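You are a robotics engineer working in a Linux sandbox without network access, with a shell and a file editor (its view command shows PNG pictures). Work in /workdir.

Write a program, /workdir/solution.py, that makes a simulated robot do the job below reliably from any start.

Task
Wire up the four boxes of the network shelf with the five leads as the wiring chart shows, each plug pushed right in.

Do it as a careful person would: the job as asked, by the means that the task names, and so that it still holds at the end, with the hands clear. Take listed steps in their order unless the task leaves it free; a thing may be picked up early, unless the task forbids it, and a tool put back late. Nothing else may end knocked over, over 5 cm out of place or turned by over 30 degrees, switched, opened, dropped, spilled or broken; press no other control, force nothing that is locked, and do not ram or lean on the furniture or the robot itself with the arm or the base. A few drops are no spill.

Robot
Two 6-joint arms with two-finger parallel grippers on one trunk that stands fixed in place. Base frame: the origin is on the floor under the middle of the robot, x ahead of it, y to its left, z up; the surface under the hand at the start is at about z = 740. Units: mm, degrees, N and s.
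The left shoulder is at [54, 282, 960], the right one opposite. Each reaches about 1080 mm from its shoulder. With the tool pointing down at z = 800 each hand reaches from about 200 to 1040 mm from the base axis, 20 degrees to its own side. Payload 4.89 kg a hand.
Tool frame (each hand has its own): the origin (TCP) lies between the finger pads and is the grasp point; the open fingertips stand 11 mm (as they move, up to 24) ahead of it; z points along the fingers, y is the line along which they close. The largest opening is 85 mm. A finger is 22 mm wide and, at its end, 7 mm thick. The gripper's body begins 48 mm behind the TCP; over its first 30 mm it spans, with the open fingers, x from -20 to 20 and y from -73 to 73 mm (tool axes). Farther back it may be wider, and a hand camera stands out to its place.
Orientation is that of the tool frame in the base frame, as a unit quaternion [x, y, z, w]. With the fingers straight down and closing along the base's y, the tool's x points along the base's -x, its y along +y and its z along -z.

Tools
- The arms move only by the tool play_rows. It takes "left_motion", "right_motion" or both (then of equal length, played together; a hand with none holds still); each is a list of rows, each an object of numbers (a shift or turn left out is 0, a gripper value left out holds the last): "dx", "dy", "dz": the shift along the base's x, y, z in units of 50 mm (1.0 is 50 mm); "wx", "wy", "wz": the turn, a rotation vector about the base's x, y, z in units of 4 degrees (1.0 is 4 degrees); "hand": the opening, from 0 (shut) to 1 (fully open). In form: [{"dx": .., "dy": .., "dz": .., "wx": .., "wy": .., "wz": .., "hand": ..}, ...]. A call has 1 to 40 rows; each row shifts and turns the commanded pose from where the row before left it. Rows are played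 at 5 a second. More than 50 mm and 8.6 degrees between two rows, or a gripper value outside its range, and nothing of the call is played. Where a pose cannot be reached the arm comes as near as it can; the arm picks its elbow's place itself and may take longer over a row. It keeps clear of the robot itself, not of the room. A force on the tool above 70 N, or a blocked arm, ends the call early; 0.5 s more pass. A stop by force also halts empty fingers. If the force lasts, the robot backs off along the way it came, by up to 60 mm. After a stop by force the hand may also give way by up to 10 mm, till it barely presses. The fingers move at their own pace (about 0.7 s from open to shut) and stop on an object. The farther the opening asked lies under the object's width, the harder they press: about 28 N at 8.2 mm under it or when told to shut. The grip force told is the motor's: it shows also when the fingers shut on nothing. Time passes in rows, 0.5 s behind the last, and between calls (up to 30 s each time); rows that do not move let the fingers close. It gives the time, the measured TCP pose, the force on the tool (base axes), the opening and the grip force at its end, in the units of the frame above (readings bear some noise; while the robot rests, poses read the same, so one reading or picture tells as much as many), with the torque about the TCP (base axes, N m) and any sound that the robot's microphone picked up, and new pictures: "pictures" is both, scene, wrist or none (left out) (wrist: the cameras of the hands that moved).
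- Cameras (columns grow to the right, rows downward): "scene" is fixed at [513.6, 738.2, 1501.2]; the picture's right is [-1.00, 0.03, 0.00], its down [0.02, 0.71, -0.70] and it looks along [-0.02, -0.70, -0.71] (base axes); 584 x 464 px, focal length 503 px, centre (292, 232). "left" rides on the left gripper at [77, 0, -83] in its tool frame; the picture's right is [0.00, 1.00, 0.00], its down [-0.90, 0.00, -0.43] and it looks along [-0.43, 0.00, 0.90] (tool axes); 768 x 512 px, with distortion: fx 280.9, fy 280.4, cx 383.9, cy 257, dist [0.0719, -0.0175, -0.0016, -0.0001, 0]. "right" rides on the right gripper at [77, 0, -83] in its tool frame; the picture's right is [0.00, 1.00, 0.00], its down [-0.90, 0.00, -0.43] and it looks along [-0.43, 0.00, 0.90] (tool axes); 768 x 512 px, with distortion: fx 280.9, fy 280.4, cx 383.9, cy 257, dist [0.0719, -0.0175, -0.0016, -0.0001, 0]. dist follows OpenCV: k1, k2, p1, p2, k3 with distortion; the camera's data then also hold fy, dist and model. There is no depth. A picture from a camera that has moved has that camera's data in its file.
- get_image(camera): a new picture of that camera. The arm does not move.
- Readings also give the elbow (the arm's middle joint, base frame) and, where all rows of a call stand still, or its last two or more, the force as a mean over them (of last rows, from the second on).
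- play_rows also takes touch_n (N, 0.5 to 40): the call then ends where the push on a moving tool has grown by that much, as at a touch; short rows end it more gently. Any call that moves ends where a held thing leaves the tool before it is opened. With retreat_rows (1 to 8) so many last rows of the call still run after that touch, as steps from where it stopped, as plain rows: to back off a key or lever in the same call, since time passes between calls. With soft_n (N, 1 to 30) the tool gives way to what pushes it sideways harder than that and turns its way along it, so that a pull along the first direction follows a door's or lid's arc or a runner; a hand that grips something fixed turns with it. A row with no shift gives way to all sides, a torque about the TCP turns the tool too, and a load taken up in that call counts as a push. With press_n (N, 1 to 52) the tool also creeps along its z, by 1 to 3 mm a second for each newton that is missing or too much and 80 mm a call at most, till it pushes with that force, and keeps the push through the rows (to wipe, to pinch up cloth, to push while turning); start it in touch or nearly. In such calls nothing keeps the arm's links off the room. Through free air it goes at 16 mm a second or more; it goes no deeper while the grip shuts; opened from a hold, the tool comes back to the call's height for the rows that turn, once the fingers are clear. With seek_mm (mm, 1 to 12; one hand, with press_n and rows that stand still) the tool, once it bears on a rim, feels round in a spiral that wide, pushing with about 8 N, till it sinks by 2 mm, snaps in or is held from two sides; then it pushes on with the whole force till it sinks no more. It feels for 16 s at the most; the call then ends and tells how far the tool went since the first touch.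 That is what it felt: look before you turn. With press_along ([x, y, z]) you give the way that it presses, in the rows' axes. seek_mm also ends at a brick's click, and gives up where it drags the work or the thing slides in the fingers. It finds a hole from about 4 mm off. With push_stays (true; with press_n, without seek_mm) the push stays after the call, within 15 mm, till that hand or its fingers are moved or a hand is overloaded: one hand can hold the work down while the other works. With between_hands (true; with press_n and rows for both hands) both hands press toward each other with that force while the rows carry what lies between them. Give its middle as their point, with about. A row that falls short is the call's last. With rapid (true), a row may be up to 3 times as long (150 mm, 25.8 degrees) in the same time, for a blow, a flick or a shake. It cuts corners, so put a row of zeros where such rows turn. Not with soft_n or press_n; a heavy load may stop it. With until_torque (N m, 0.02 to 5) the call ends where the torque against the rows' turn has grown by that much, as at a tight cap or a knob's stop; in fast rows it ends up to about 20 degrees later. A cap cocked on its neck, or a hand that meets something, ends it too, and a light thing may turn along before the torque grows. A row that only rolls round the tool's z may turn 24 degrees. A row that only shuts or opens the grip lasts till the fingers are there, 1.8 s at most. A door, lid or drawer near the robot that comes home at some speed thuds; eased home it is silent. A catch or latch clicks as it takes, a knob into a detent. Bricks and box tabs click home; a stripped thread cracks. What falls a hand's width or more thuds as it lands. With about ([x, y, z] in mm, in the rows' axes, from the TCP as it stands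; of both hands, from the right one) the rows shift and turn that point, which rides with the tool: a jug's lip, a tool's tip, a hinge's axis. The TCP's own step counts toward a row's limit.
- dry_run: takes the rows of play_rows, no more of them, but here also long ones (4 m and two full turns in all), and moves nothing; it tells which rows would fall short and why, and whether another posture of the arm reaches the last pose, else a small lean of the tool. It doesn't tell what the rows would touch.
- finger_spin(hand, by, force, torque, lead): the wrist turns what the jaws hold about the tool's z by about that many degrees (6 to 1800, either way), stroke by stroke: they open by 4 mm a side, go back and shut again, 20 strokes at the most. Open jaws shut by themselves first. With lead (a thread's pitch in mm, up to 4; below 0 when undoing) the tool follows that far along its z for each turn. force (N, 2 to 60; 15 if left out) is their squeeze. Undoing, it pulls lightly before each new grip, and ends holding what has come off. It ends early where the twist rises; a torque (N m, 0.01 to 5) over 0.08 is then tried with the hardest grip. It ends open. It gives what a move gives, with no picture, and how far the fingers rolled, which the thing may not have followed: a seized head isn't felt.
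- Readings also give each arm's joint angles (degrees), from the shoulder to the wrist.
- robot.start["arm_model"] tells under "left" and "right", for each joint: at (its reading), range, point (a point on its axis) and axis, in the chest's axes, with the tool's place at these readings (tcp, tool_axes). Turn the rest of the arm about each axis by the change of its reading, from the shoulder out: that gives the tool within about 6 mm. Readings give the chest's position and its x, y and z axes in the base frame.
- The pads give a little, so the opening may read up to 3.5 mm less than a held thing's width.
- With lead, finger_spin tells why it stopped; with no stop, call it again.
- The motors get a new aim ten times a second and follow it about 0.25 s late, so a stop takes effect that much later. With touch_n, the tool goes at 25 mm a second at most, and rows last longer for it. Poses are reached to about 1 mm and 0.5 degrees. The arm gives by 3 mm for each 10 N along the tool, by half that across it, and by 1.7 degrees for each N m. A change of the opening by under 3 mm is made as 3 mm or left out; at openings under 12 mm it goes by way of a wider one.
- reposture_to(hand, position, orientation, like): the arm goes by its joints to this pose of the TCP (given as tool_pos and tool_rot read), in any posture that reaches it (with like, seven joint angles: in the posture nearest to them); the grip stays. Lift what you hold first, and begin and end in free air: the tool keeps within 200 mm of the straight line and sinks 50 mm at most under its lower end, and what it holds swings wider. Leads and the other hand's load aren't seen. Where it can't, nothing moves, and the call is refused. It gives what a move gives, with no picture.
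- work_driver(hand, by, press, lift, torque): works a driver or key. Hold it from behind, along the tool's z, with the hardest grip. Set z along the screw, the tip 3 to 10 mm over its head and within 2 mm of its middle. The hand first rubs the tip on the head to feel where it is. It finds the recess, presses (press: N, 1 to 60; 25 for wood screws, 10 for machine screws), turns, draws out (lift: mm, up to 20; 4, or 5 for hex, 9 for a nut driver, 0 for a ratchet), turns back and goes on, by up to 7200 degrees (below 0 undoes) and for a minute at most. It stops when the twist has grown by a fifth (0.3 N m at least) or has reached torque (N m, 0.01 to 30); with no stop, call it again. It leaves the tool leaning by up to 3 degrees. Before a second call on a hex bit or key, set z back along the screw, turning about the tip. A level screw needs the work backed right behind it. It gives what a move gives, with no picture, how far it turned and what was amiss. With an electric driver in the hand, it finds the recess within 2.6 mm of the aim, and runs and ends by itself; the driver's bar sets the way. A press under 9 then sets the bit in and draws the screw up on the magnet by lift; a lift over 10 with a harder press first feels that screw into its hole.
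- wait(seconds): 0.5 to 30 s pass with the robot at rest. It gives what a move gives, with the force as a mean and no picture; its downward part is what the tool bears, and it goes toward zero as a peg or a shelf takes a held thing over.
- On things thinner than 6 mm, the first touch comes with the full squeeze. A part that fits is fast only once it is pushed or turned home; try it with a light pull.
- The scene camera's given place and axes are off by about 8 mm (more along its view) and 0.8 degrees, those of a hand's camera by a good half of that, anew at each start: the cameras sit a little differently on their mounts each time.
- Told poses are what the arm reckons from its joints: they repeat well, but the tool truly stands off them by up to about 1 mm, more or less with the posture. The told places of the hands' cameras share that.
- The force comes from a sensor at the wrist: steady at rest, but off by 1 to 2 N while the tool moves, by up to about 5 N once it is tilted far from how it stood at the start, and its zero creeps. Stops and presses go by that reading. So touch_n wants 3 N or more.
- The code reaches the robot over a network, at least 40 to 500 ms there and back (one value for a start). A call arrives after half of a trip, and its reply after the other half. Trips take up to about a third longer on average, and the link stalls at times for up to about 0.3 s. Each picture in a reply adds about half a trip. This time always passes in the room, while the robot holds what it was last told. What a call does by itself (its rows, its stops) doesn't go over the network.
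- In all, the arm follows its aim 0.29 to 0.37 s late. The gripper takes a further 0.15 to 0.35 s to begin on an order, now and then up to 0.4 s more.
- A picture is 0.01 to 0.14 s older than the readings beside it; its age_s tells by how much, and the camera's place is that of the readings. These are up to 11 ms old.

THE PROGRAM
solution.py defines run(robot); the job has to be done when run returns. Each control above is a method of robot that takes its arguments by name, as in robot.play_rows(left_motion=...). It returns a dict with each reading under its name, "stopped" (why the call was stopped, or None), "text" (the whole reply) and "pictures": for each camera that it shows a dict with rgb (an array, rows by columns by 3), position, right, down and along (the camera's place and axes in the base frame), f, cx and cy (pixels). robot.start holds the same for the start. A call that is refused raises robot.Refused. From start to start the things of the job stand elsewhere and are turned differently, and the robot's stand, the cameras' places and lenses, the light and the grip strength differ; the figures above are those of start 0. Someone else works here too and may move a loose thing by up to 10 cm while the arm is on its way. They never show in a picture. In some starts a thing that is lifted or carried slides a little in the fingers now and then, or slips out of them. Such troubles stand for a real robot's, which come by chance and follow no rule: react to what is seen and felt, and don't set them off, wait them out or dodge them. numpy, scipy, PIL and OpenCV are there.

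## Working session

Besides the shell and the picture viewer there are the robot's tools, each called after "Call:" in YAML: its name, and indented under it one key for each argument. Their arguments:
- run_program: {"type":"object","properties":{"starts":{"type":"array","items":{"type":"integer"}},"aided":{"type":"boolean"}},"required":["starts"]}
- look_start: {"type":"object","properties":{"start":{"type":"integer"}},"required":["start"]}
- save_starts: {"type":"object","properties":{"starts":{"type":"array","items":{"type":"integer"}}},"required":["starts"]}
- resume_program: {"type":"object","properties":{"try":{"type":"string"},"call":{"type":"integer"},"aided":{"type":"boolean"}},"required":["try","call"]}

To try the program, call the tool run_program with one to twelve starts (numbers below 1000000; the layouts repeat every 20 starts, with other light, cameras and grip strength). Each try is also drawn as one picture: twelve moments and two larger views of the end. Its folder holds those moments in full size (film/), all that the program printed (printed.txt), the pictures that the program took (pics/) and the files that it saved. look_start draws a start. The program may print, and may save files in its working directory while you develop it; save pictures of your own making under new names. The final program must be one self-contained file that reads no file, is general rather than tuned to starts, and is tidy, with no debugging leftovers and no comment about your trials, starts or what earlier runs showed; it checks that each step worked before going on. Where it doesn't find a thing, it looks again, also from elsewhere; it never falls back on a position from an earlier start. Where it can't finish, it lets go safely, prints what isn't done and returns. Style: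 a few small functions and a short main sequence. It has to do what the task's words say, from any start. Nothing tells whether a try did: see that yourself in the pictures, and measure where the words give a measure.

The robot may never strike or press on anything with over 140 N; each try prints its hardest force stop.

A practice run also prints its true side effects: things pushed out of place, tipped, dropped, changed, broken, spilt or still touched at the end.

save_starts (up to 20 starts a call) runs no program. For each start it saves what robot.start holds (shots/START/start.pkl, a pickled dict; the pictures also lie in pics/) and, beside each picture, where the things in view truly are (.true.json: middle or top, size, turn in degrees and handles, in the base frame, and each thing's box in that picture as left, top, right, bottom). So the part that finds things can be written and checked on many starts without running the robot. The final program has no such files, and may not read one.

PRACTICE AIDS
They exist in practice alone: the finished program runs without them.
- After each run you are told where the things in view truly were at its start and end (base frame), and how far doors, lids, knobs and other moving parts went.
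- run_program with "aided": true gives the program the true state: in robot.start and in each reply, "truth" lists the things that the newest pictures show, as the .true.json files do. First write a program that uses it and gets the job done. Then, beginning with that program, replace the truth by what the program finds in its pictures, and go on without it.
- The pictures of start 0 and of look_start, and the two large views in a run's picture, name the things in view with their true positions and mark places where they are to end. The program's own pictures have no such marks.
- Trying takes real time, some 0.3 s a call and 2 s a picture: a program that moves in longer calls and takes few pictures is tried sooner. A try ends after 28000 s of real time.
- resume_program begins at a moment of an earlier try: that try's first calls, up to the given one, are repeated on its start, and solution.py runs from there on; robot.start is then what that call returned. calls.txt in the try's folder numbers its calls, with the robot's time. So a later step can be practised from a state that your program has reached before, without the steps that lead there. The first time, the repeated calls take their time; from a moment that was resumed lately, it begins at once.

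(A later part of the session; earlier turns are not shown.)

View /workdir/shots/19/pics/000_scene.png

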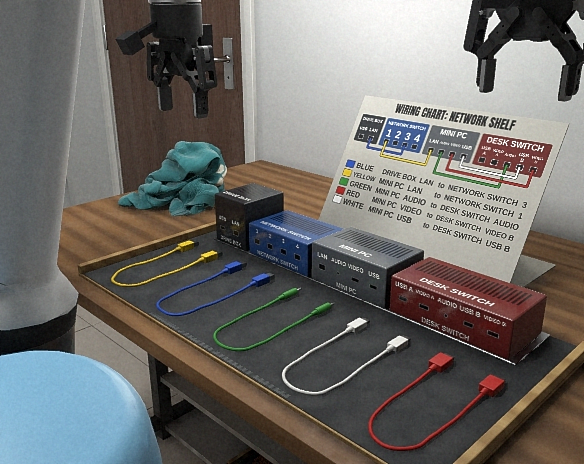

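```bash
cd /workdir; python3 -c "
import pickle, json, numpy as np
for i in range(20):
    d=pickle.load(open(f'shots/{i}/start.pkl','rb'))
    T={}
    for c in ['scene','left','right']:
        for t in json.load(open(f'shots/{i}/pics/000_{c}.true.json'))['things']:
            T[(t['name'],tuple(t['centre']))]=t
    sh=[t for t in T.values() if t['name']=='network shelf']
    print(i,[(s['centre'],s['yaw']) for s in sh],'L',d['left_tool_pos'],d['left_tool_rot'],'R',d['right_tool_pos'],d['right_tool_rot'], d['chest position'])
    print('    ',[ (t['name'][:3],*[int(v) for v in t['centre']],t.get('yaw')) for t in sorted(T.values(),key=lambda t:t['centre'][1]) if 'plug' in t['name']][::3])
    print('    ',set(t['name'] for t in T.values() if 'plug' not in t['name'] and 'lead' not in t['name']), {c:(p['f'],p['cx'],p['cy'],p['rgb'].shape[:2]) for c,p in d['pictures'].items() if c!='scene'}, d['pictures']['left']['dist'])
"
```

```text
0 [([675.0, 30.0, 798.0], -90.0)] L [493.4, 266.3, 1105.2] [0.0, 1.0, 0.0, 0.0] R [558.5, -213.0, 1034.2] [0.0, 1.0, 0.0, 0.0] [-0.2, 0.0, 960.1]
     [('red', 557, -286, 753, -90.0), ('whi', 557, -74, 752, -90.0), ('blu', 559, 134, 754, -90.0), ('yel', 559, 346, 754, -90.0)]
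     {'network shelf'} {'right': (280.9, 383.9, 257.0, (512, 768)), 'left': (280.9, 383.9, 257.0, (512, 768))} [ 0.0719 -0.0175 -0.0016 -0.0001  0.    ]
1 [] L [648.8, 236.5, 1043.8] [0.0, 1.0, 0.0, -0.001] R [518.7, -213.3, 1113.8] [0.001, 1.0, 0.0, 0.0] [0.2, 0.0, 960.0]
     [('red', 502, -336, 753, -91.0), ('whi', 505, -124, 752, -91.0), ('blu', 510, 84, 754, -91.0), ('yel', 512, 296, 754, -91.0)]
     {'wiring chart'} {'right': (280.9, 383.9, 257.0, (512, 768)), 'left': (280.9, 383.9, 257.0, (512, 768))} [ 0.0719 -0.0175 -0.0016 -0.0001  0.    ]
2 [] L [579.7, 224.4, 1024.3] [0.0, 1.0, 0.0, 0.0] R [509.7, -232.9, 1123.1] [0.0, 1.0, 0.0, 0.0] [0.0, 0.1, 960.2]
     [('red', 650, -333, 753, -91.0), ('whi', 653, -121, 752, -91.0), ('blu', 658, 87, 754, -91.0), ('yel', 661, 299, 754, -91.0)]
     {'black project board'} {'right': (280.9, 383.9, 257.0, (512, 768)), 'left': (280.9, 383.9, 257.0, (512, 768))} [ 0.0719 -0.0175 -0.0016 -0.0001  0.    ]
3 [([775.0, 30.0, 798.0], -90.0)] L [628.9, 283.5, 1106.9] [0.0, 1.0, 0.0, 0.0] R [520.1, -209.7, 1085.9] [0.0, 1.0, 0.0, 0.0] [0.1, 0.0, 959.8]
     [('red', 657, -286, 753, -90.0), ('whi', 657, -74, 752, -90.0), ('blu', 659, 134, 754, -90.0), ('yel', 659, 346, 754, -90.0)]
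     {'network shelf'} {'right': (280.9, 383.9, 257.0, (512, 768)), 'left': (280.9, 383.9, 257.0, (512, 768))} [ 0.0719 -0.0175 -0.0016 -0.0001  0.    ]
4 [([675.0, -120.0, 798.0], -90.0)] L [604.4, 105.4, 1068.6] [-0.001, 1.0, 0.0, 0.0] R [534.3, -472.9, 1024.6] [0.0, 1.0, -0.001, 0.0] [-0.0, 0.0, 960.1]
     [('red', 558, -436, 753, -90.0), ('whi', 558, -224, 752, -90.0), ('blu', 559, -16, 754, -90.0), ('yel', 559, 196, 754, -90.0)]
     {'network shelf'} {'right': (280.9, 383.9, 257.0, (512, 768)), 'left': (280.9, 383.9, 257.0, (512, 768))} [ 0.0719 -0.0175 -0.0016 -0.0001  0.    ]
5 [] L [579.5, 233.6, 1044.9] [0.0, 1.0, 0.0, 0.001] R [516.1, -216.4, 1093.1] [0.0, 1.0, 0.001, 0.0] [-0.0, -0.1, 960.0]
     [('red', 710, -288, 753, -89.0), ('whi', 707, -76, 752, -89.0), ('blu', 706, 132, 754, -89.0), ('yel', 703, 344, 754, -89.0)]
     {'black project board'} {'right': (280.9, 383.9, 257.0, (512, 768)), 'left': (280.9, 383.9, 257.0, (512, 768))} [ 0.0719 -0.0175 -0.0016 -0.0001  0.    ]
6 [] L [628.8, 295.9, 1097.7] [0.0, 1.0, 0.0, 0.0] R [542.3, -299.7, 1090.4] [0.0, 1.0, 0.0, 0.001] [-0.0, 0.1, 960.1]
     [('red', 507, -336, 753, -90.0), ('whi', 507, -124, 752, -90.0), ('blu', 509, 84, 754, -90.0), ('yel', 509, 296, 754, -90.0)]
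     {'teal t-shirt'} {'right': (280.9, 383.9, 257.0, (512, 768)), 'left': (280.9, 383.9, 257.0, (512, 768))} [ 0.0719 -0.0175 -0.0016 -0.0001  0.    ]
7 [] L [506.1, 240.9, 1062.1] [-0.002, 1.0, 0.0, 0.0] R [619.6, -317.4, 1123.2] [0.0, 1.0, 0.0, -0.001] [-0.2, -0.1, 960.2]
     [('red', 658, -336, 753, -90.0), ('whi', 658, -124, 752, -90.0), ('blu', 659, 84, 754, -90.0), ('yel', 659, 296, 754, -90.0)]
     {'black project board'} {'right': (280.9, 383.9, 257.0, (512, 768)), 'left': (280.9, 383.9, 257.0, (512, 768))} [ 0.0719 -0.0175 -0.0016 -0.0001  0.    ]
8 [] L [573.9, 315.5, 1039.7] [-0.001, 1.0, 0.0, 0.0] R [510.0, -231.9, 1082.7] [-0.001, 1.0, 0.001, 0.0] [0.1, 0.0, 959.9]
     [('red', 657, -286, 753, -90.0), ('whi', 657, -74, 752, -90.0), ('blu', 659, 134, 754, -90.0), ('yel', 659, 346, 754, -90.0)]
     {'black project board'} {'right': (280.9, 383.9, 257.0, (512, 768)), 'left': (280.9, 383.9, 257.0, (512, 768))} [ 0.0719 -0.0175 -0.0016 -0.0001  0.    ]
9 [([687.0, 28.0, 798.0], -90.0)] L [658.8, 325.6, 1022.9] [0.0, 1.0, 0.0, 0.001] R [542.3, -142.0, 1116.8] [0.0, 1.0, 0.0, 0.0] [0.0, 0.0, 960.1]
     [('red', 571, -288, 753, -90.0), ('whi', 570, -76, 752, -90.0), ('blu', 571, 132, 754, -90.0), ('yel', 570, 344, 754, -90.0)]
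     {'network shelf'} {'right': (280.9, 383.9, 257.0, (512, 768)), 'left': (280.9, 383.9, 257.0, (512, 768))} [ 0.0719 -0.0175 -0.0016 -0.0001  0.    ]
10 [] L [571.7, 380.7, 1111.6] [0.0, 1.0, 0.0, 0.0] R [531.6, -178.3, 1111.8] [0.0, 1.0, 0.0, 0.0] [-0.1, -0.1, 960.1]
     [('red', 711, -233, 753, -89.0), ('whi', 707, -21, 752, -89.0), ('blu', 705, 187, 754, -89.0), ('yel', 701, 399, 754, -89.0)]
     set() {'right': (280.9, 383.9, 257.0, (512, 768)), 'left': (280.9, 383.9, 257.0, (512, 768))} [ 0.0719 -0.0175 -0.0016 -0.0001  0.    ]
11 [] L [596.4, 396.3, 1086.7] [0.0, 1.0, 0.0, 0.0] R [574.2, -164.4, 1063.8] [0.0, 1.0, 0.0, 0.0] [-0.2, 0.1, 960.1]
     [('red', 657, -236, 753, -90.0), ('whi', 657, -24, 752, -90.0), ('blu', 659, 184, 754, -90.0), ('yel', 659, 396, 754, -90.0)]
     {'black project board'} {'right': (280.9, 383.9, 257.0, (512, 768)), 'left': (280.9, 383.9, 257.0, (512, 768))} [ 0.0719 -0.0175 -0.0016 -0.0001  0.    ]
12 [([675.0, -70.0, 798.0], -90.0)] L [631.9, 151.8, 1042.1] [0.0, 1.0, 0.0, 0.001] R [643.5, -387.6, 1091.8] [0.0, 1.0, 0.001, 0.0] [-0.1, -0.2, 960.1]
     [('red', 557, -386, 753, -90.0), ('whi', 557, -174, 752, -90.0), ('blu', 559, 34, 754, -90.0), ('yel', 559, 246, 754, -90.0)]
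     {'network shelf'} {'right': (280.9, 383.9, 257.0, (512, 768)), 'left': (280.9, 383.9, 257.0, (512, 768))} [ 0.0719 -0.0175 -0.0016 -0.0001  0.    ]
13 [] L [613.6, 293.6, 1058.3] [0.0, 1.0, 0.0, 0.0] R [538.0, -156.2, 1069.8] [0.0, 1.0, 0.0, 0.0] [0.0, -0.0, 959.9]
     [('red', 605, -287, 753, -89.0), ('whi', 601, -75, 752, -89.0), ('blu', 600, 133, 754, -89.0), ('yel', 596, 345, 754, -89.0)]
     {'black project board'} {'right': (280.9, 383.9, 257.0, (512, 768)), 'left': (280.9, 383.9, 257.0, (512, 768))} [ 0.0719 -0.0175 -0.0016 -0.0001  0.    ]
14 [([625.0, 30.0, 798.0], -90.0)] L [564.5, 311.9, 1090.8] [0.0, 1.0, 0.0, 0.0] R [521.8, -205.3, 1021.0] [0.0, 1.0, 0.0, 0.0] [-0.1, 0.0, 959.9]
     [('red', 507, -286, 753, -90.0), ('whi', 507, -74, 752, -90.0), ('blu', 509, 134, 754, -90.0), ('yel', 509, 346, 754, -90.0)]
     {'network shelf'} {'right': (280.9, 383.9, 257.0, (512, 768)), 'left': (280.9, 383.9, 257.0, (512, 768))} [ 0.0719 -0.0175 -0.0016 -0.0001  0.    ]
15 [([675.0, -70.0, 798.0], -90.0)] L [543.7, 137.1, 1073.7] [-0.001, 1.0, 0.0, 0.0] R [559.9, -298.7, 1090.5] [0.0, 1.0, 0.0, 0.0] [0.1, -0.0, 959.9]
     [('red', 558, -386, 753, -90.0), ('whi', 558, -174, 752, -90.0), ('blu', 559, 34, 754, -90.0), ('yel', 559, 246, 754, -90.0)]
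     {'network shelf'} {'right': (280.9, 383.9, 257.0, (512, 768)), 'left': (280.9, 383.9, 257.0, (512, 768))} [ 0.0719 -0.0175 -0.0016 -0.0001  0.    ]
16 [] L [536.3, 165.1, 1052.7] [0.0, 1.0, -0.001, 0.001] R [584.5, -212.3, 1062.3] [0.001, 1.0, 0.0, 0.0] [-0.3, -0.2, 959.9]
     [('red', 607, -336, 753, -90.0), ('whi', 607, -124, 752, -90.0), ('blu', 609, 84, 754, -90.0), ('yel', 609, 296, 754, -90.0)]
     {'black project board'} {'right': (280.9, 383.9, 257.0, (512, 768)), 'left': (280.9, 383.9, 257.0, (512, 768))} [ 0.0719 -0.0175 -0.0016 -0.0001  0.    ]
17 [([734.0, -123.0, 798.0], -90.0)] L [554.7, 80.2, 1110.2] [0.0, 1.0, 0.001, 0.0] R [493.7, -414.8, 1025.0] [-0.001, 1.0, 0.0, 0.0] [0.1, 0.1, 960.0]
     [('red', 618, -440, 753, -90.0), ('whi', 617, -228, 752, -90.0), ('blu', 618, -20, 754, -90.0), ('yel', 617, 193, 754, -90.0)]
     {'network shelf'} {'right': (280.9, 383.9, 257.0, (512, 768)), 'left': (280.9, 383.9, 257.0, (512, 768))} [ 0.0719 -0.0175 -0.0016 -0.0001  0.    ]
18 [([725.0, 80.0, 798.0], -90.0)] L [625.8, 307.4, 1025.2] [0.0, 1.0, 0.0, 0.0] R [529.8, -181.2, 1104.1] [0.0, 1.0, 0.001, 0.0] [0.0, -0.0, 960.1]
     [('red', 607, -236, 753, -90.0), ('whi', 607, -24, 752, -90.0), ('blu', 609, 184, 754, -90.0), ('yel', 609, 396, 754, -90.0)]
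     {'network shelf'} {'right': (280.9, 383.9, 257.0, (512, 768)), 'left': (280.9, 383.9, 257.0, (512, 768))} [ 0.0719 -0.0175 -0.0016 -0.0001  0.    ]
19 [([725.0, -70.0, 798.0], -90.0)] L [544.6, 134.0, 1040.0] [-0.001, 1.0, 0.0, 0.001] R [665.4, -352.2, 1105.4] [-0.001, 1.0, -0.002, 0.001] [-0.0, -0.1, 960.0]
     [('red', 608, -386, 753, -90.0), ('whi', 608, -174, 752, -90.0), ('blu', 609, 34, 754, -90.0), ('yel', 609, 246, 754, -90.0)]
     {'network shelf'} {'right': (280.9, 383.9, 257.0, (512, 768)), 'left': (280.9, 383.9, 257.0, (512, 768))} [ 0.0719 -0.0175 -0.0016 -0.0001  0.    ]
```

```bash
cd /workdir; mkdir -p dev; cat > dev/base.py <<'EOF'
import numpy as np, cv2, pickle
from scipy.spatial.transform import Rotation as Rot

DOWN = Rot.from_quat([0, 1, 0, 0])
def att(tilt=0, yaw=0, roll=0):
    return Rot.from_euler('z', yaw, degrees=True) * Rot.from_euler('x', roll, degrees=True) * Rot.from_euler('y', -tilt, degrees=True) * DOWN

class Arm:
    def __init__(s, robot, side):
        s.robot, s.side = robot, side
        s.take(robot.start)
    def take(s, r):
        s.r = r
        s.pos = np.array(r[s.side + '_tool_pos'], float)
        s.rot = Rot.from_quat(r[s.side + '_tool_rot'])
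        s.force = np.array(r[s.side + '_wrist_force'], float)
        s.torque = np.array(r[s.side + '_ft_torque'], float)
        s.opening = r[s.side + '_opening']
        return r
    def play(s, rows, **kw):
        return s.take(s.robot.play_rows(**{s.side + '_motion': rows}, **kw))
    def move(s, pos=None, rot=None, opening=None, step=30, settle=1, **kw):
        d = np.zeros(3) if pos is None else np.array(pos, float) - s.pos
        w = np.zeros(3) if rot is None else (rot * s.rot.inv()).as_rotvec(degrees=True)
        n = int(max(1, np.ceil(np.linalg.norm(d) / step), np.ceil(np.linalg.norm(w) / 7)))
        row = dict(zip(['dx', 'dy', 'dz', 'wx', 'wy', 'wz'], map(float, np.r_[d / 50, w / 4] / n)))
        if opening is not None: row['hand'] = opening / 85
        return s.play([row] * n + [{'dx': 0.0}] * settle, **kw)
    def look(s, name=None):
        r = s.robot.get_image(camera=s.side)
        p = r['pictures'][s.side]
        if name: pickle.dump(dict(pic=p, pos=s.pos, rot=s.rot.as_quat(), opening=s.opening, truth=r.get('truth')), open(name + '.pkl', 'wb'))
        return p
EOF
cat dev/base.py > solution.py; cat >> solution.py <<'EOF'

def run(robot):
    print(robot.start.get('truth'))
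    L, R = Arm(robot, 'left'), Arm(robot, 'right')
    R.move([450, -420, 1034])
    def go(a, name, *args, **kw):
        r = a.move(*args, **kw); print(name, r['text']); a.look(name)
    go(L, 'chart', [740, 60, 1000], att(40))
    go(L, 'f0', [580, 300, 900], att(40))
    for i, y in enumerate([290, 180, 30]):
        go(L, f'f{i+1}', [595, y, 835], att(40))
    go(L, 'up', [560, 346, 900], att(0))
    for i, y in enumerate([346, 206, 66]):
        go(L, f'p{i}', [555, y, 800], att(0))
    L.move([555, 66, 950]); L.move([480, 400, 1000])
    go(R, 'f4', [560, -120, 900], att(40))
    for i, y in enumerate([0, -110, -220]):
        go(R, f'f{i+5}', [595, y, 835], att(40))
    go(R, 'up2', [560, -146, 900], att(0))
    for i, y in enumerate([-146, -286]):
        go(R, f'p{i+3}', [555, y, 800], att(0))
    R.move([555, -286, 950])
EOF
```

```text
(no output)
```

Call:
run_program:
  starts: [0]
  aided: true

```text
start 0: the program ran to its end; ended at 46 s after 36 calls; force stops 0; side effects: none; picture: runs/002_start0/film.png
truly, at the start (base frame, mm): blue network lead middle [454.0, 170.0, 750.0]; blue network plug middle [559.0, 206.0, 754.0], turned -90.0 degrees; blue network plug middle [559.0, 134.0, 754.0], turned -90.0 degrees; yellow network lead middle [454.0, 310.0, 750.0]; yellow network plug middle [559.0, 346.0, 754.0], turned -90.0 degrees; yellow network plug middle [559.0, 274.0, 754.0], turned -90.0 degrees; green audio lead middle [454.0, 29.0, 750.0]; green audio plug middle [560.0, 66.0, 753.0], turned -90.0 degrees; green audio plug middle [560.0, -6.0, 753.0], turned -90.0 degrees; red video lead middle [454.0, -250.0, 750.0]; red video plug middle [557.0, -214.0, 753.0], turned -90.0 degrees; red video plug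 middle [557.0, -286.0, 753.0], turned -90.0 degrees; white usb lead middle [454.0, -111.0, 750.0]; white usb plug middle [557.0, -74.0, 752.0], turned -90.0 degrees; white usb plug middle [557.0, -146.0, 752.0], turned -90.0 degrees; network shelf middle [675.0, 30.0, 798.0], turned -90.0 degrees
truly, at the end (base frame, mm): blue network lead middle [454.0, 170.0, 750.0]; blue network plug middle [559.0, 206.0, 754.0], turned -90.0 degrees; blue network plug middle [559.0, 134.0, 754.0], turned -90.0 degrees; yellow network lead middle [454.0, 310.0, 750.0]; yellow network plug middle [559.0, 346.0, 754.0], turned -90.0 degrees; yellow network plug middle [559.0, 274.0, 754.0], turned -90.0 degrees; green audio lead middle [454.0, 29.0, 750.0]; green audio plug middle [560.0, 66.0, 753.0], turned -90.0 degrees; green audio plug middle [560.0, -6.0, 753.0], turned -90.0 degrees; red video lead middle [454.0, -250.0, 750.0]; red video plug middle [557.0, -214.0, 753.0], turned -90.0 degrees; red video plug middle [557.0, -286.0, 753.0], turned -90.0 degrees; white usb lead middle [454.0, -111.0, 750.0]; white usb plug middle [557.0, -74.0, 752.0], turned -90.0 degrees; white usb plug middle [557.0, -146.0, 752.0], turned -90.0 degrees; black project board middle [550.0, 30.0, 751.0], turned -90.0 degrees
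ight joints allow a turn about the tool's z of: [160.0, -180.0]
chest position: [-0.2, 0.0, 960.1]
chest axes: [[1.0, 0.0, 0.0], [0.0, 1.0, 0.0], [0.0, 0.0, 1.0]]
up2 time_s: 40.2
left_tool_pos: [479.4, 400.1, 1000.4]
left_tool_rot: [0.003, 1.0, 0.001, -0.003]
left_wrist_force: [-0.2, -0.5, 0.6]
left_ft_torque: [0.06, -0.02, 0.01]
left_opening: 85.1
left_gripper_force: 0.1
left_joint angles: [-15.8, -9.2, 0.0, 119.6, 110.2, 90.1, -16.1]
left_elbow: [-4.2, 395.1, 1379.9]
right_tool_pos: [559.6, -146.3, 899.8]
right_tool_rot: [-0.003, 1.0, 0.0, 0.0]
right_wrist_force: [1.0, -1.4, 0.5]
right_ft_torque: [0.21, 0.14, 0.0]
right_opening: 85.1
right_gripper_force: 0.0
right_joint angles: [15.1, 18.0, 0.0, 106.6, 124.5, 90.0, 14.7]
right_elbow: [185.0, -379.1, 1363.9]
right joints allow a turn about the tool's z of: [160.0, -190.0]
chest position: [-0.3, 0.0, 960.1]
chest axes: [[1.0, 0.0, 0.0001], [0.0, 1.0, 0.0], [-0.0001, 0.0, 1.0]]
p3 time_s: 42.0
left_tool_pos: [479.4, 400.0, 1000.4]
left_tool_rot: [0.003, 1.0, 0.001, -0.003]
left_wrist_force: [0.2, -0.6, 0.8]
left_ft_torque: [0.08, 0.02, 0.0]
left_opening: 85.1
left_gripper_force: 0.2
left_joint angles: [-15.8, -9.2, 0.0, 119.6, 110.2, 90.1, -16.0]
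left_elbow: [-4.2, 395.1, 1379.9]
right_tool_pos: [554.8, -145.8, 800.0]
right_tool_rot: [0.001, 1.0, 0.0, -0.002]
right_wrist_force: [0.4, -0.5, 1.2]
right_ft_torque: [0.07, 0.07, 0.01]
right_opening: 85.1
right_gripper_force: 0.0
right_joint angles: [15.3, 27.1, 0.0, 112.0, 138.9, 90.0, 15.4]
right_elbow: [245.0, -362.0, 1338.1]
right joints allow a turn about the tool's z of: [160.0, -190.0]
chest position: [-0.2, 0.0, 960.1]
chest axes: [[1.0, 0.0, 0.0001], [0.0, 1.0, 0.0], [-0.0001, 0.0, 1.0]]
p4 time_s: 44.0
left_tool_pos: [479.6, 399.8, 1000.4]
left_tool_rot: [0.003, 1.0, 0.001, -0.003]
left_wrist_force: [0.0, -0.5, 0.5]
left_ft_torque: [0.09, -0.01, 0.0]
left_opening: 85.1
left_gripper_force: 0.1
left_joint angles: [-15.8, -9.2, 0.0, 119.6, 110.2, 90.1, -16.0]
left_elbow: [-3.1, 395.0, 1379.9]
right_tool_pos: [555.1, -286.3, 799.7]
right_tool_rot: [0.001, 1.0, -0.002, 0.003]
right_wrist_force: [0.2, -0.2, 1.0]
right_ft_torque: [0.03, 0.03, -0.01]
right_opening: 85.1
right_gripper_force: 0.1
right_joint angles: [0.0, 21.8, 0.0, 121.3, 143.4, 90.2, 0.1]
right_elbow: [218.0, -413.0, 1355.0]
right joints allow a turn about the tool's z of: [170.0, -170.0]
chest position: [-0.2, 0.0, 960.1]
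chest axes: [[1.0, 0.0, 0.0], [0.0, 1.0, -0.0001], [0.0, 0.0001, 1.0]]
```

```bash
cd /workdir; ls runs/002_start0 runs/002_start0/pics; cat runs/002_start0/calls.txt | cut -c1-200 | head; head -c 2500 runs/002_start0/printed.txt
```

```text
runs/002_start0:
calls.txt
chart.pkl
f0.pkl
f1.pkl
f2.pkl
f3.pkl
f4.pkl
f5.pkl
f6.pkl
f7.pkl
film
film.png
p0.pkl
p1.pkl
p2.pkl
p3.pkl
p4.pkl
pics
printed.txt
solution.py
up.pkl
up2.pkl

runs/002_start0/pics:
000_left.json
000_left.png
000_right.json
000_right.png
000_scene.json
000_scene.png
004_left.json
004_left.png
006_left.json
006_left.png
008_left.json
008_left.png
011_left.json
011_left.png
013_left.json
013_left.png
016_left.json
016_left.png
018_left.json
018_left.png
020_left.json
020_left.png
023_left.json
023_left.png
028_right.json
028_right.png
031_right.json
031_right.png
033_right.json
033_right.png
035_right.json
035_right.png
038_right.json
038_right.png
040_right.json
040_right.png
042_right.json
042_right.png
1 2.5 s play_rows
2 5.8 s play_rows
3 5.9 s get_image
4 9.0 s play_rows
5 9.1 s get_image
6 10.6 s play_rows
7 10.7 s get_image
8 12.5 s play_rows
9 12.6 s get_image
10 14.5 s play_rows
[{'name': 'blue network lead', 'centre': [454.0, 170.0, 750.0], 'corners': [[395.0, 194.0, 750.0], [393.0, 144.0, 750.0], [536.0, 134.0, 754.0], [536.0, 206.0, 754.0]], 'top_z': 754.0}, {'name': 'blue network plug', 'centre': [559.0, 206.0, 754.0], 'size': [15.0, 13.0, 51.0], 'yaw': -90.0, 'tilt': 90, 'foot_top_z': [748.0, 761.0]}, {'name': 'blue network plug', 'centre': [559.0, 134.0, 754.0], 'size': [15.0, 13.0, 51.0], 'yaw': -90.0, 'tilt': 90, 'foot_top_z': [748.0, 761.0]}, {'name': 'yellow network lead', 'centre': [454.0, 310.0, 750.0], 'corners': [[394.0, 329.0, 750.0], [397.0, 281.0, 750.0], [536.0, 274.0, 754.0], [536.0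, 346.0, 754.0]], 'top_z': 754.0}, {'name': 'yellow network plug', 'centre': [559.0, 346.0, 754.0], 'size': [15.0, 13.0, 51.0], 'yaw': -90.0, 'tilt': 90, 'foot_top_z': [748.0, 761.0]}, {'name': 'yellow network plug', 'centre': [559.0, 274.0, 754.0], 'size': [15.0, 13.0, 51.0], 'yaw': -90.0, 'tilt': 90, 'foot_top_z': [748.0, 761.0]}, {'name': 'green audio lead', 'centre': [454.0, 29.0, 750.0], 'corners': [[396.0, 53.0, 750.0], [397.0, 1.0, 750.0], [536.0, -6.0, 753.0], [536.0, 66.0, 753.0]], 'top_z': 753.0}, {'name': 'green audio plug', 'centre': [560.0, 66.0, 753.0], 'size': [11.0, 11.0, 52.0], 'yaw': -90.0, 'tilt': 90, 'foot_top_z': [748.0, 759.0]}, {'name': 'green audio plug', 'centre': [560.0, -6.0, 753.0], 'size': [11.0, 11.0, 52.0], 'yaw': -90.0, 'tilt': 90, 'foot_top_z': [748.0, 759.0]}, {'name': 'red video lead', 'centre': [454.0, -250.0, 750.0], 'corners': [[392.0, -230.0, 750.0], [391.0, -271.0, 750.0], [536.0, -286.0, 753.0], [536.0, -214.0, 753.0]], 'top_z': 753.0}, {'name': 'red video plug', 'centre': [557.0, -214.0, 753.0], 'size': [20.0, 11.0, 47.0], 'yaw': -90.0, 'tilt': 90, 'foot_top_z': [748.0, 759.0]}, {'name': 'red video plug', 'centre': [557.0, -286.0, 753.0], 'size': [20.0, 11.0, 47.0], 'yaw': -90.0, 'tilt': 90, 'foot_top_z': [748.0, 759.0]}, {'name': 'white usb lead', 'centre': [454.0, -111.0, 750.0], 'corners': [[400.0, -84.0, 750.0], [397.0, -139.0, 750.0], [536.0, -146.0, 752.0], [536.0, -74.0, 752.0]], 'top_z': 752.0}, {'name': 'white usb plug', 'centre': [557.0, -74.0, 752.0], 'size': [16.0, 9.0, 47.0], 'yaw': -90.0, 'tilt': 90, 'foot_top_z': [748.0, 757.0]}, {'name': 'white usb plug', 'centre': [557.0, -146.0, 752.0], 'size': [16.0, 9.0, 47.0], 'yaw': -90.0, 'tilt': 90, 'foot_top_z': [748.0, 757.0]}, {'name': 'network shelf', 'centre': [675.0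, 30.0, 798.0], 'size': [630.0, 106.0, 100.0], 'yaw': -90.0, 'tilt
```

View /workdir/runs/002_start0/film.png

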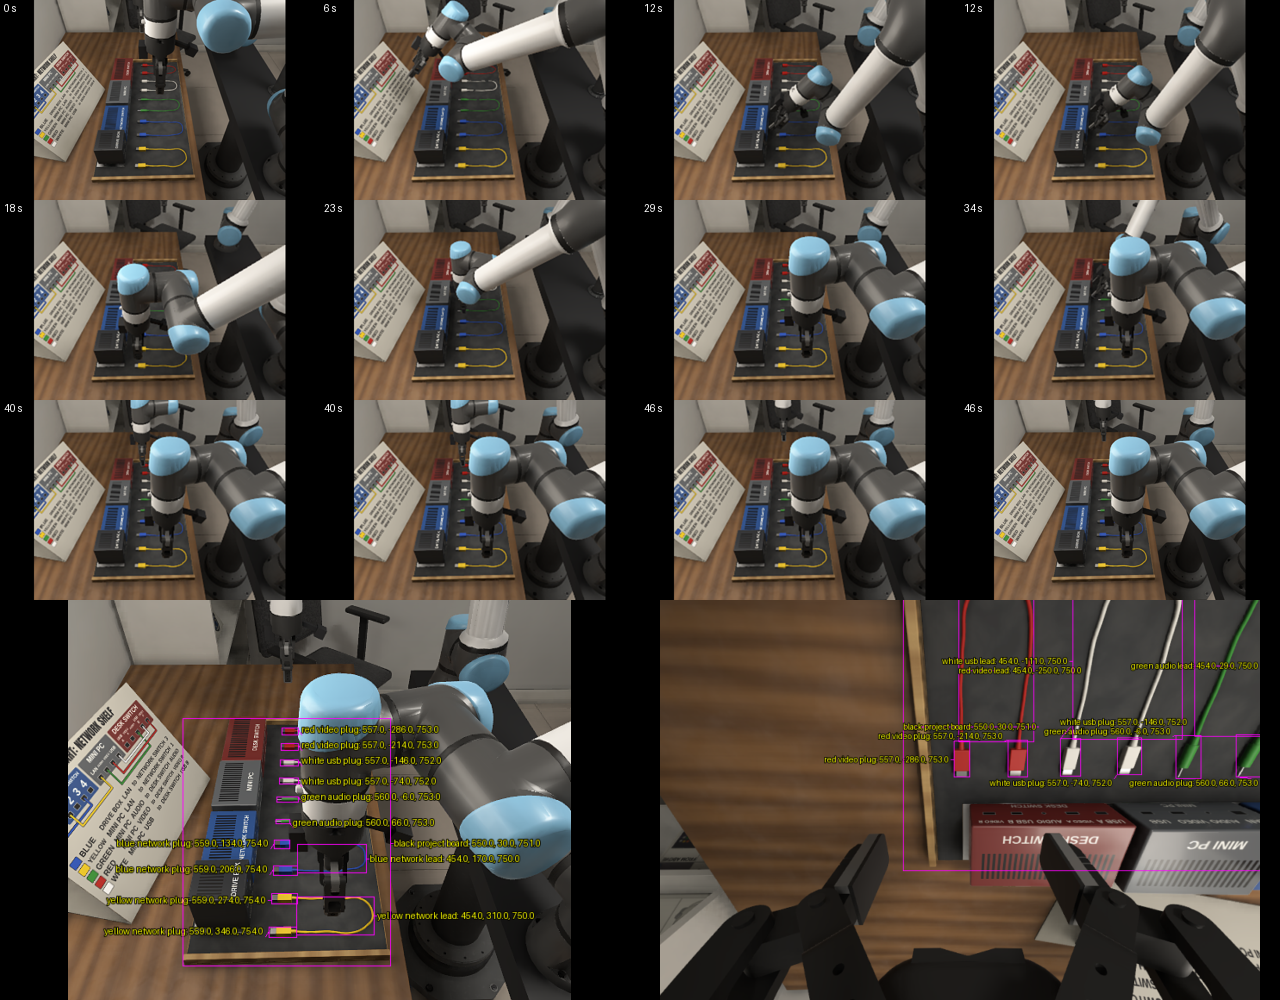

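```bash
cd /workdir; cat > dev/mont.py <<'EOF'
import sys, pickle, cv2, numpy as np
def load(p):
    if p.endswith('.pkl'):
        return pickle.load(open(p,'rb'))['pic']['rgb'][:,:,::-1]
    return cv2.imread(p)
def mont(ims, cols, out):
    h=max(i.shape[0] for i in ims); w=max(i.shape[1] for i in ims)
    ims=[cv2.copyMakeBorder(np.ascontiguousarray(i),0,h-i.shape[0],0,w-i.shape[1],0) for i in ims]
    while len(ims)%cols: ims.append(ims[0]*0)
    cv2.imwrite(out,np.vstack([np.hstack(ims[r:r+cols]) for r in range(0,len(ims),cols)]))
if __name__=='__main__':
    out,cols=sys.argv[1],int(sys.argv[2])
    mont([load(p)[::-1,::-1] for p in sys.argv[3:]],cols,out)
EOF
cd runs/002_start0; python3 ../../dev/mont.py ../../tmp/a.png 2 chart.pkl f0.pkl f1.pkl f2.pkl;  python3 ../../dev/mont.py ../../tmp/b.png 2 f3.pkl f5.pkl f6.pkl f7.pkl; python3 ../../dev/mont.py ../../tmp/c.png 2 p0.pkl p1.pkl p2.pkl p3.pkl p4.pkl up.pkl
```

```text
(no output)
```

View /workdir/tmp/a.png

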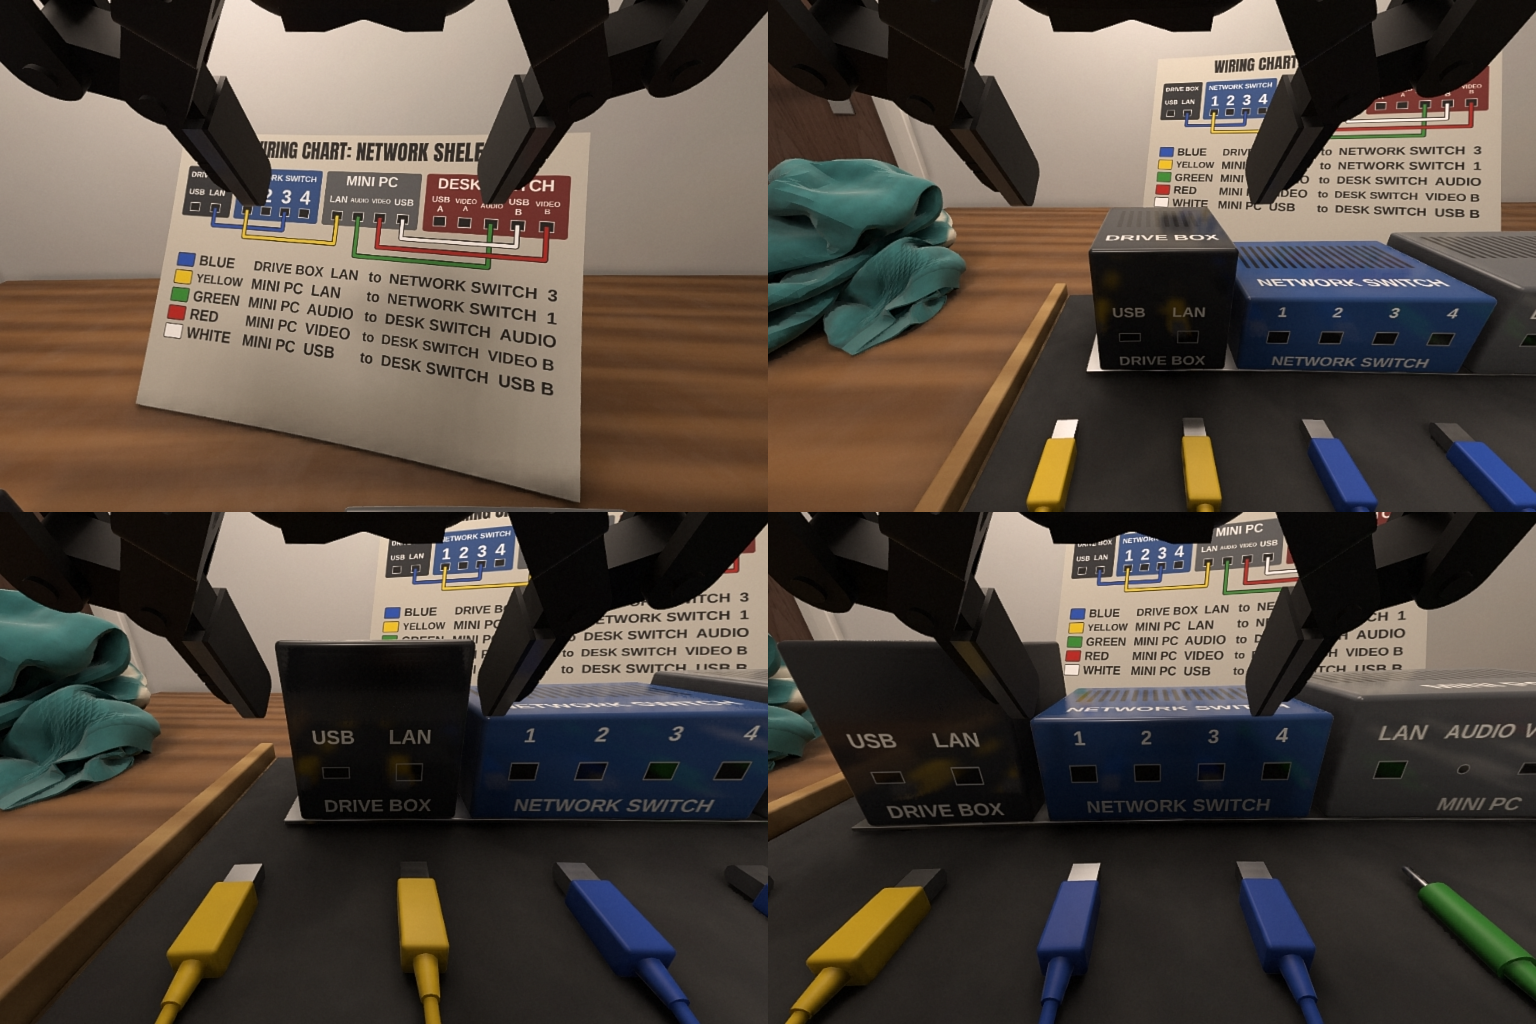

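View /workdir/tmp/b.png

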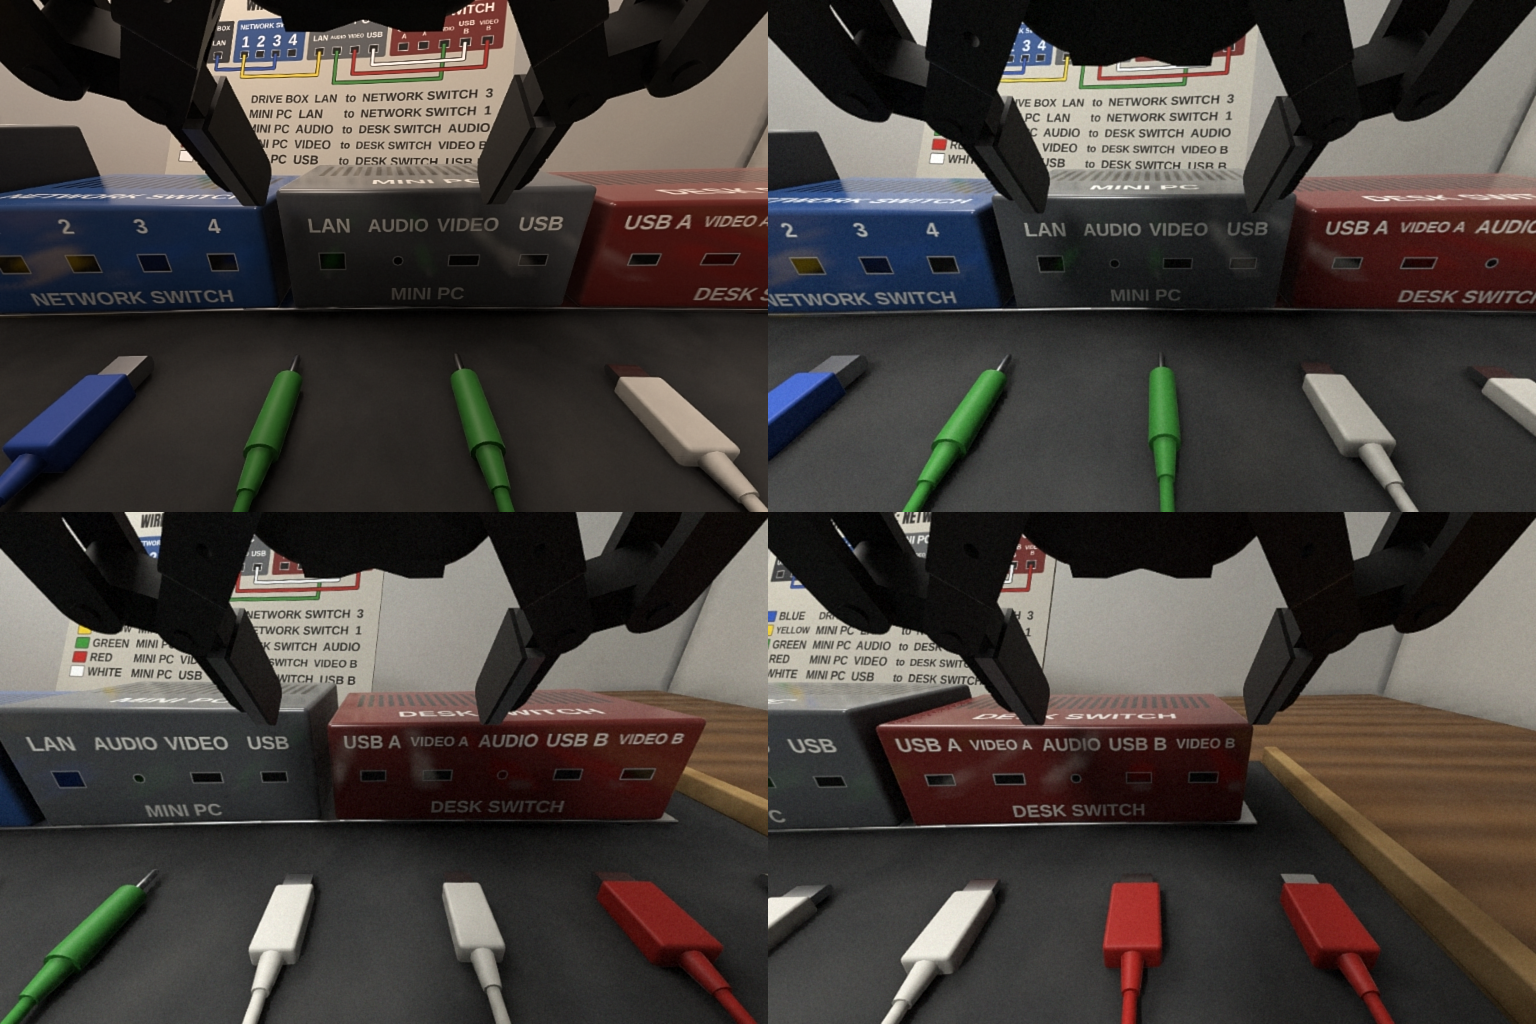

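View /workdir/tmp/c.png

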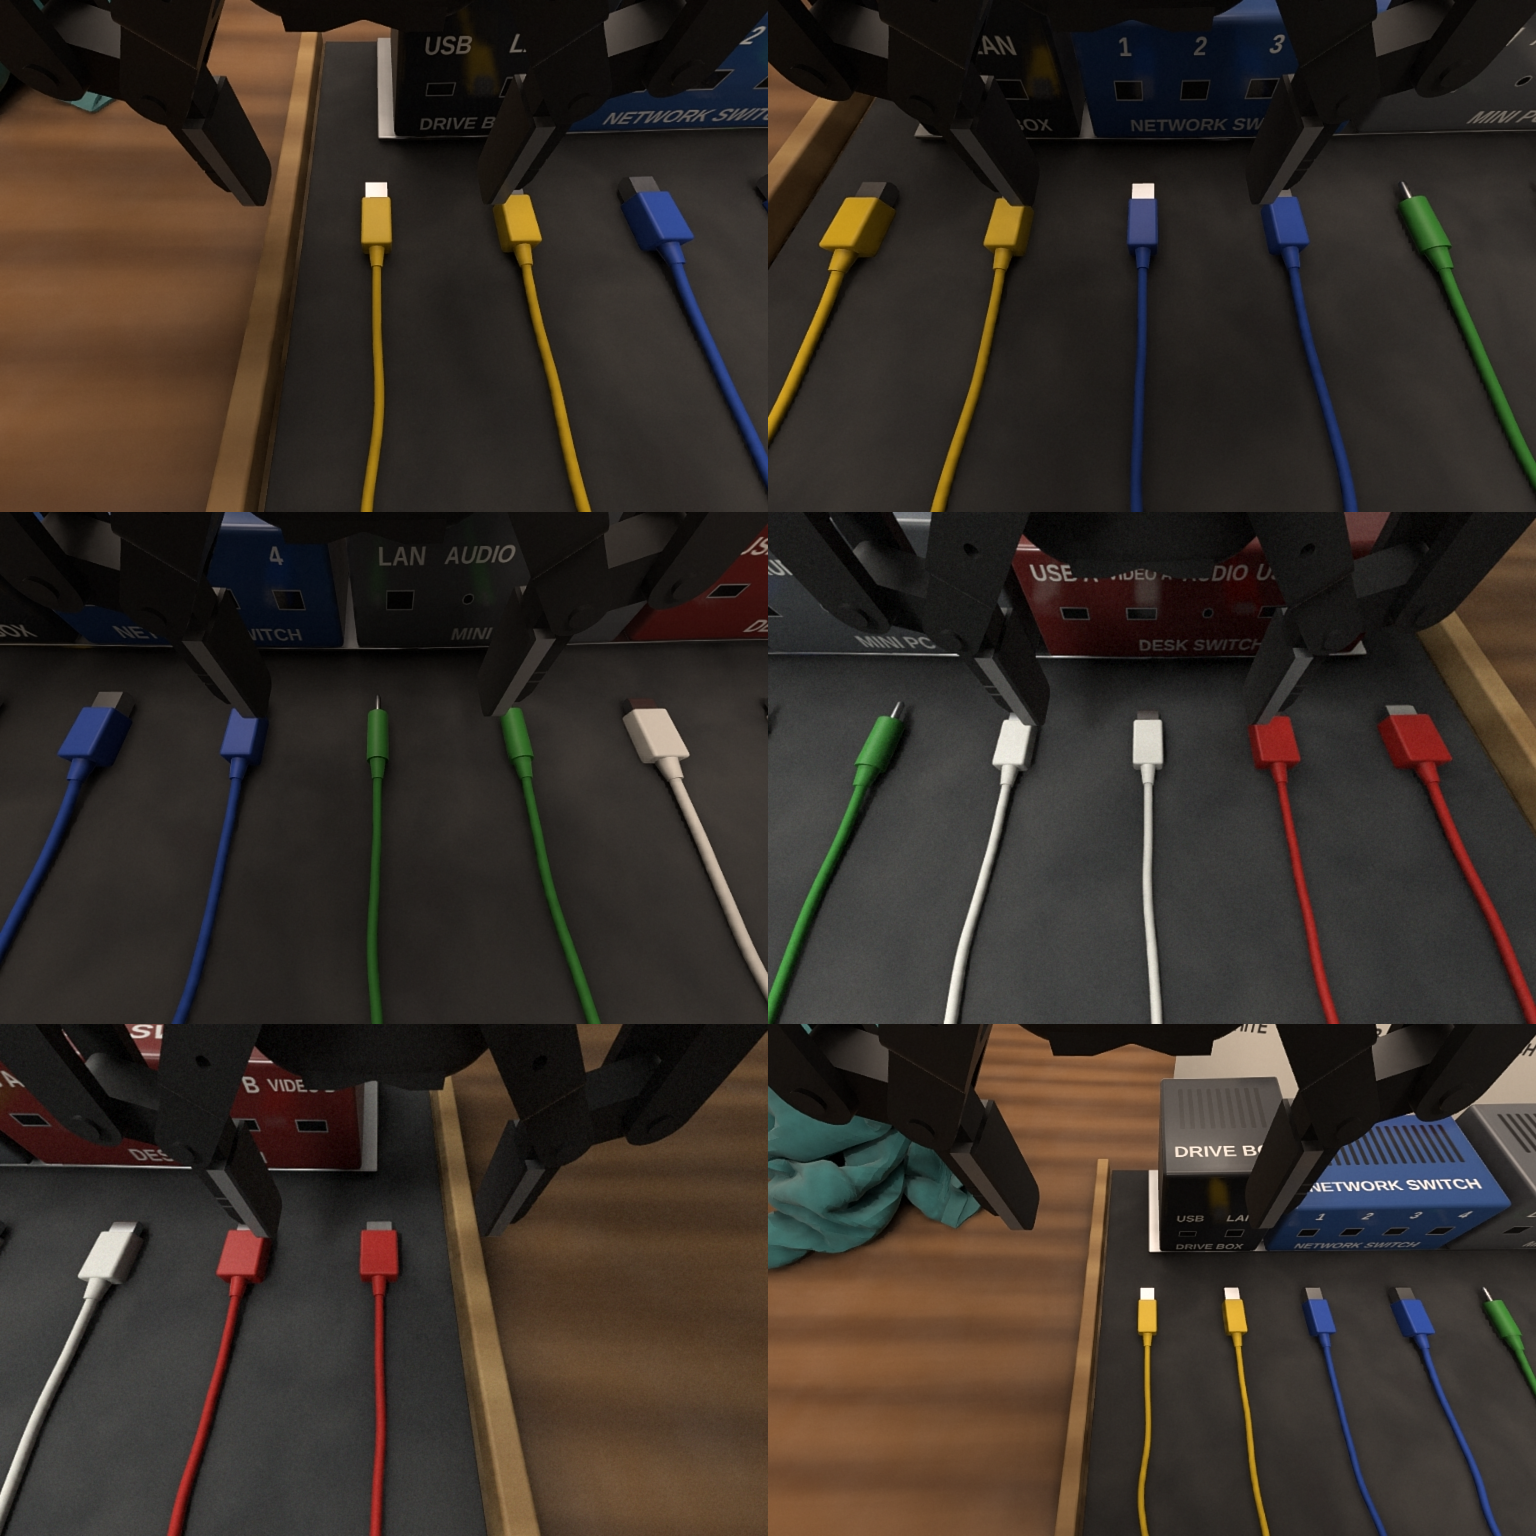

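```bash
cd /workdir; cat > dev/cam.py <<'EOF'
import numpy as np, cv2, pickle
from scipy.spatial.transform import Rotation as Rot
class Cam:
    def __init__(s,p):
        s.rgb=p['rgb']; s.pos=np.array(p['position'],float)
        s.R=np.array([p['right'],p['down'],p['along']],float)
        s.K=np.array([[p['f'],0,p['cx']],[0,p.get('fy',p['f']),p['cy']],[0,0,1]],float)
        s.dist=np.array(p.get('dist',np.zeros(5)),float)
    def project(s,P):
        q=(np.asarray(P,float)-s.pos)@s.R.T
        x,y=q[...,0]/q[...,2],q[...,1]/q[...,2]
        k1,k2,p1,p2,k3=s.dist; r2=x*x+y*y; g=1+k1*r2+k2*r2*r2+k3*r2**3
        xd=x*g+2*p1*x*y+p2*(r2+2*x*x); yd=y*g+p1*(r2+2*y*y)+2*p2*x*y
        return np.stack([s.K[0,0]*xd+s.K[0,2],s.K[1,1]*yd+s.K[1,2]],-1)
    def ray(s,uv):
        n=cv2.undistortPoints(np.asarray(uv,float).reshape(-1,1,2),s.K,s.dist).reshape(-1,2)
        return np.c_[n,np.ones(len(n))]@s.R
    def plane(s,o,u,v,nu,nv):
        a,b=np.meshgrid(np.arange(nu),np.arange(nv))
        P=np.array(o,float)+a[...,None]*np.array(u,float)+b[...,None]*np.array(v,float)
        m=s.project(P).astype(np.float32)
        return cv2.remap(s.rgb,m[...,0],m[...,1],cv2.INTER_CUBIC)
def load(p): 
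    d=pickle.load(open(p,'rb')); c=Cam(d['pic']); c.d=d; return c
EOF
python3 -c "
import sys; sys.path.insert(0,'dev')
from cam import *
ims=[]
for n in ['f0','f1','f2','f3','f5','f6','f7']:
    c=load(f'runs/002_start0/{n}.pkl')
    im=c.plane([626,360,830],[0,-1/3,0],[0,0,-1/3],1980,270)[:,:,::-1].copy()
    im=np.clip(im*2.0,0,255).astype(np.uint8)
    for y in range(360,-300,-20):
        cv2.line(im,((360-y)*3,255),((360-y)*3,270),(0,255,255)); cv2.putText(im,str(y),((360-y)*3,265),0,.35,(0,255,255))
    ims.append(im)
cv2.imwrite('tmp/a.png',np.vstack(ims))
"
```

```text
(no output)
```

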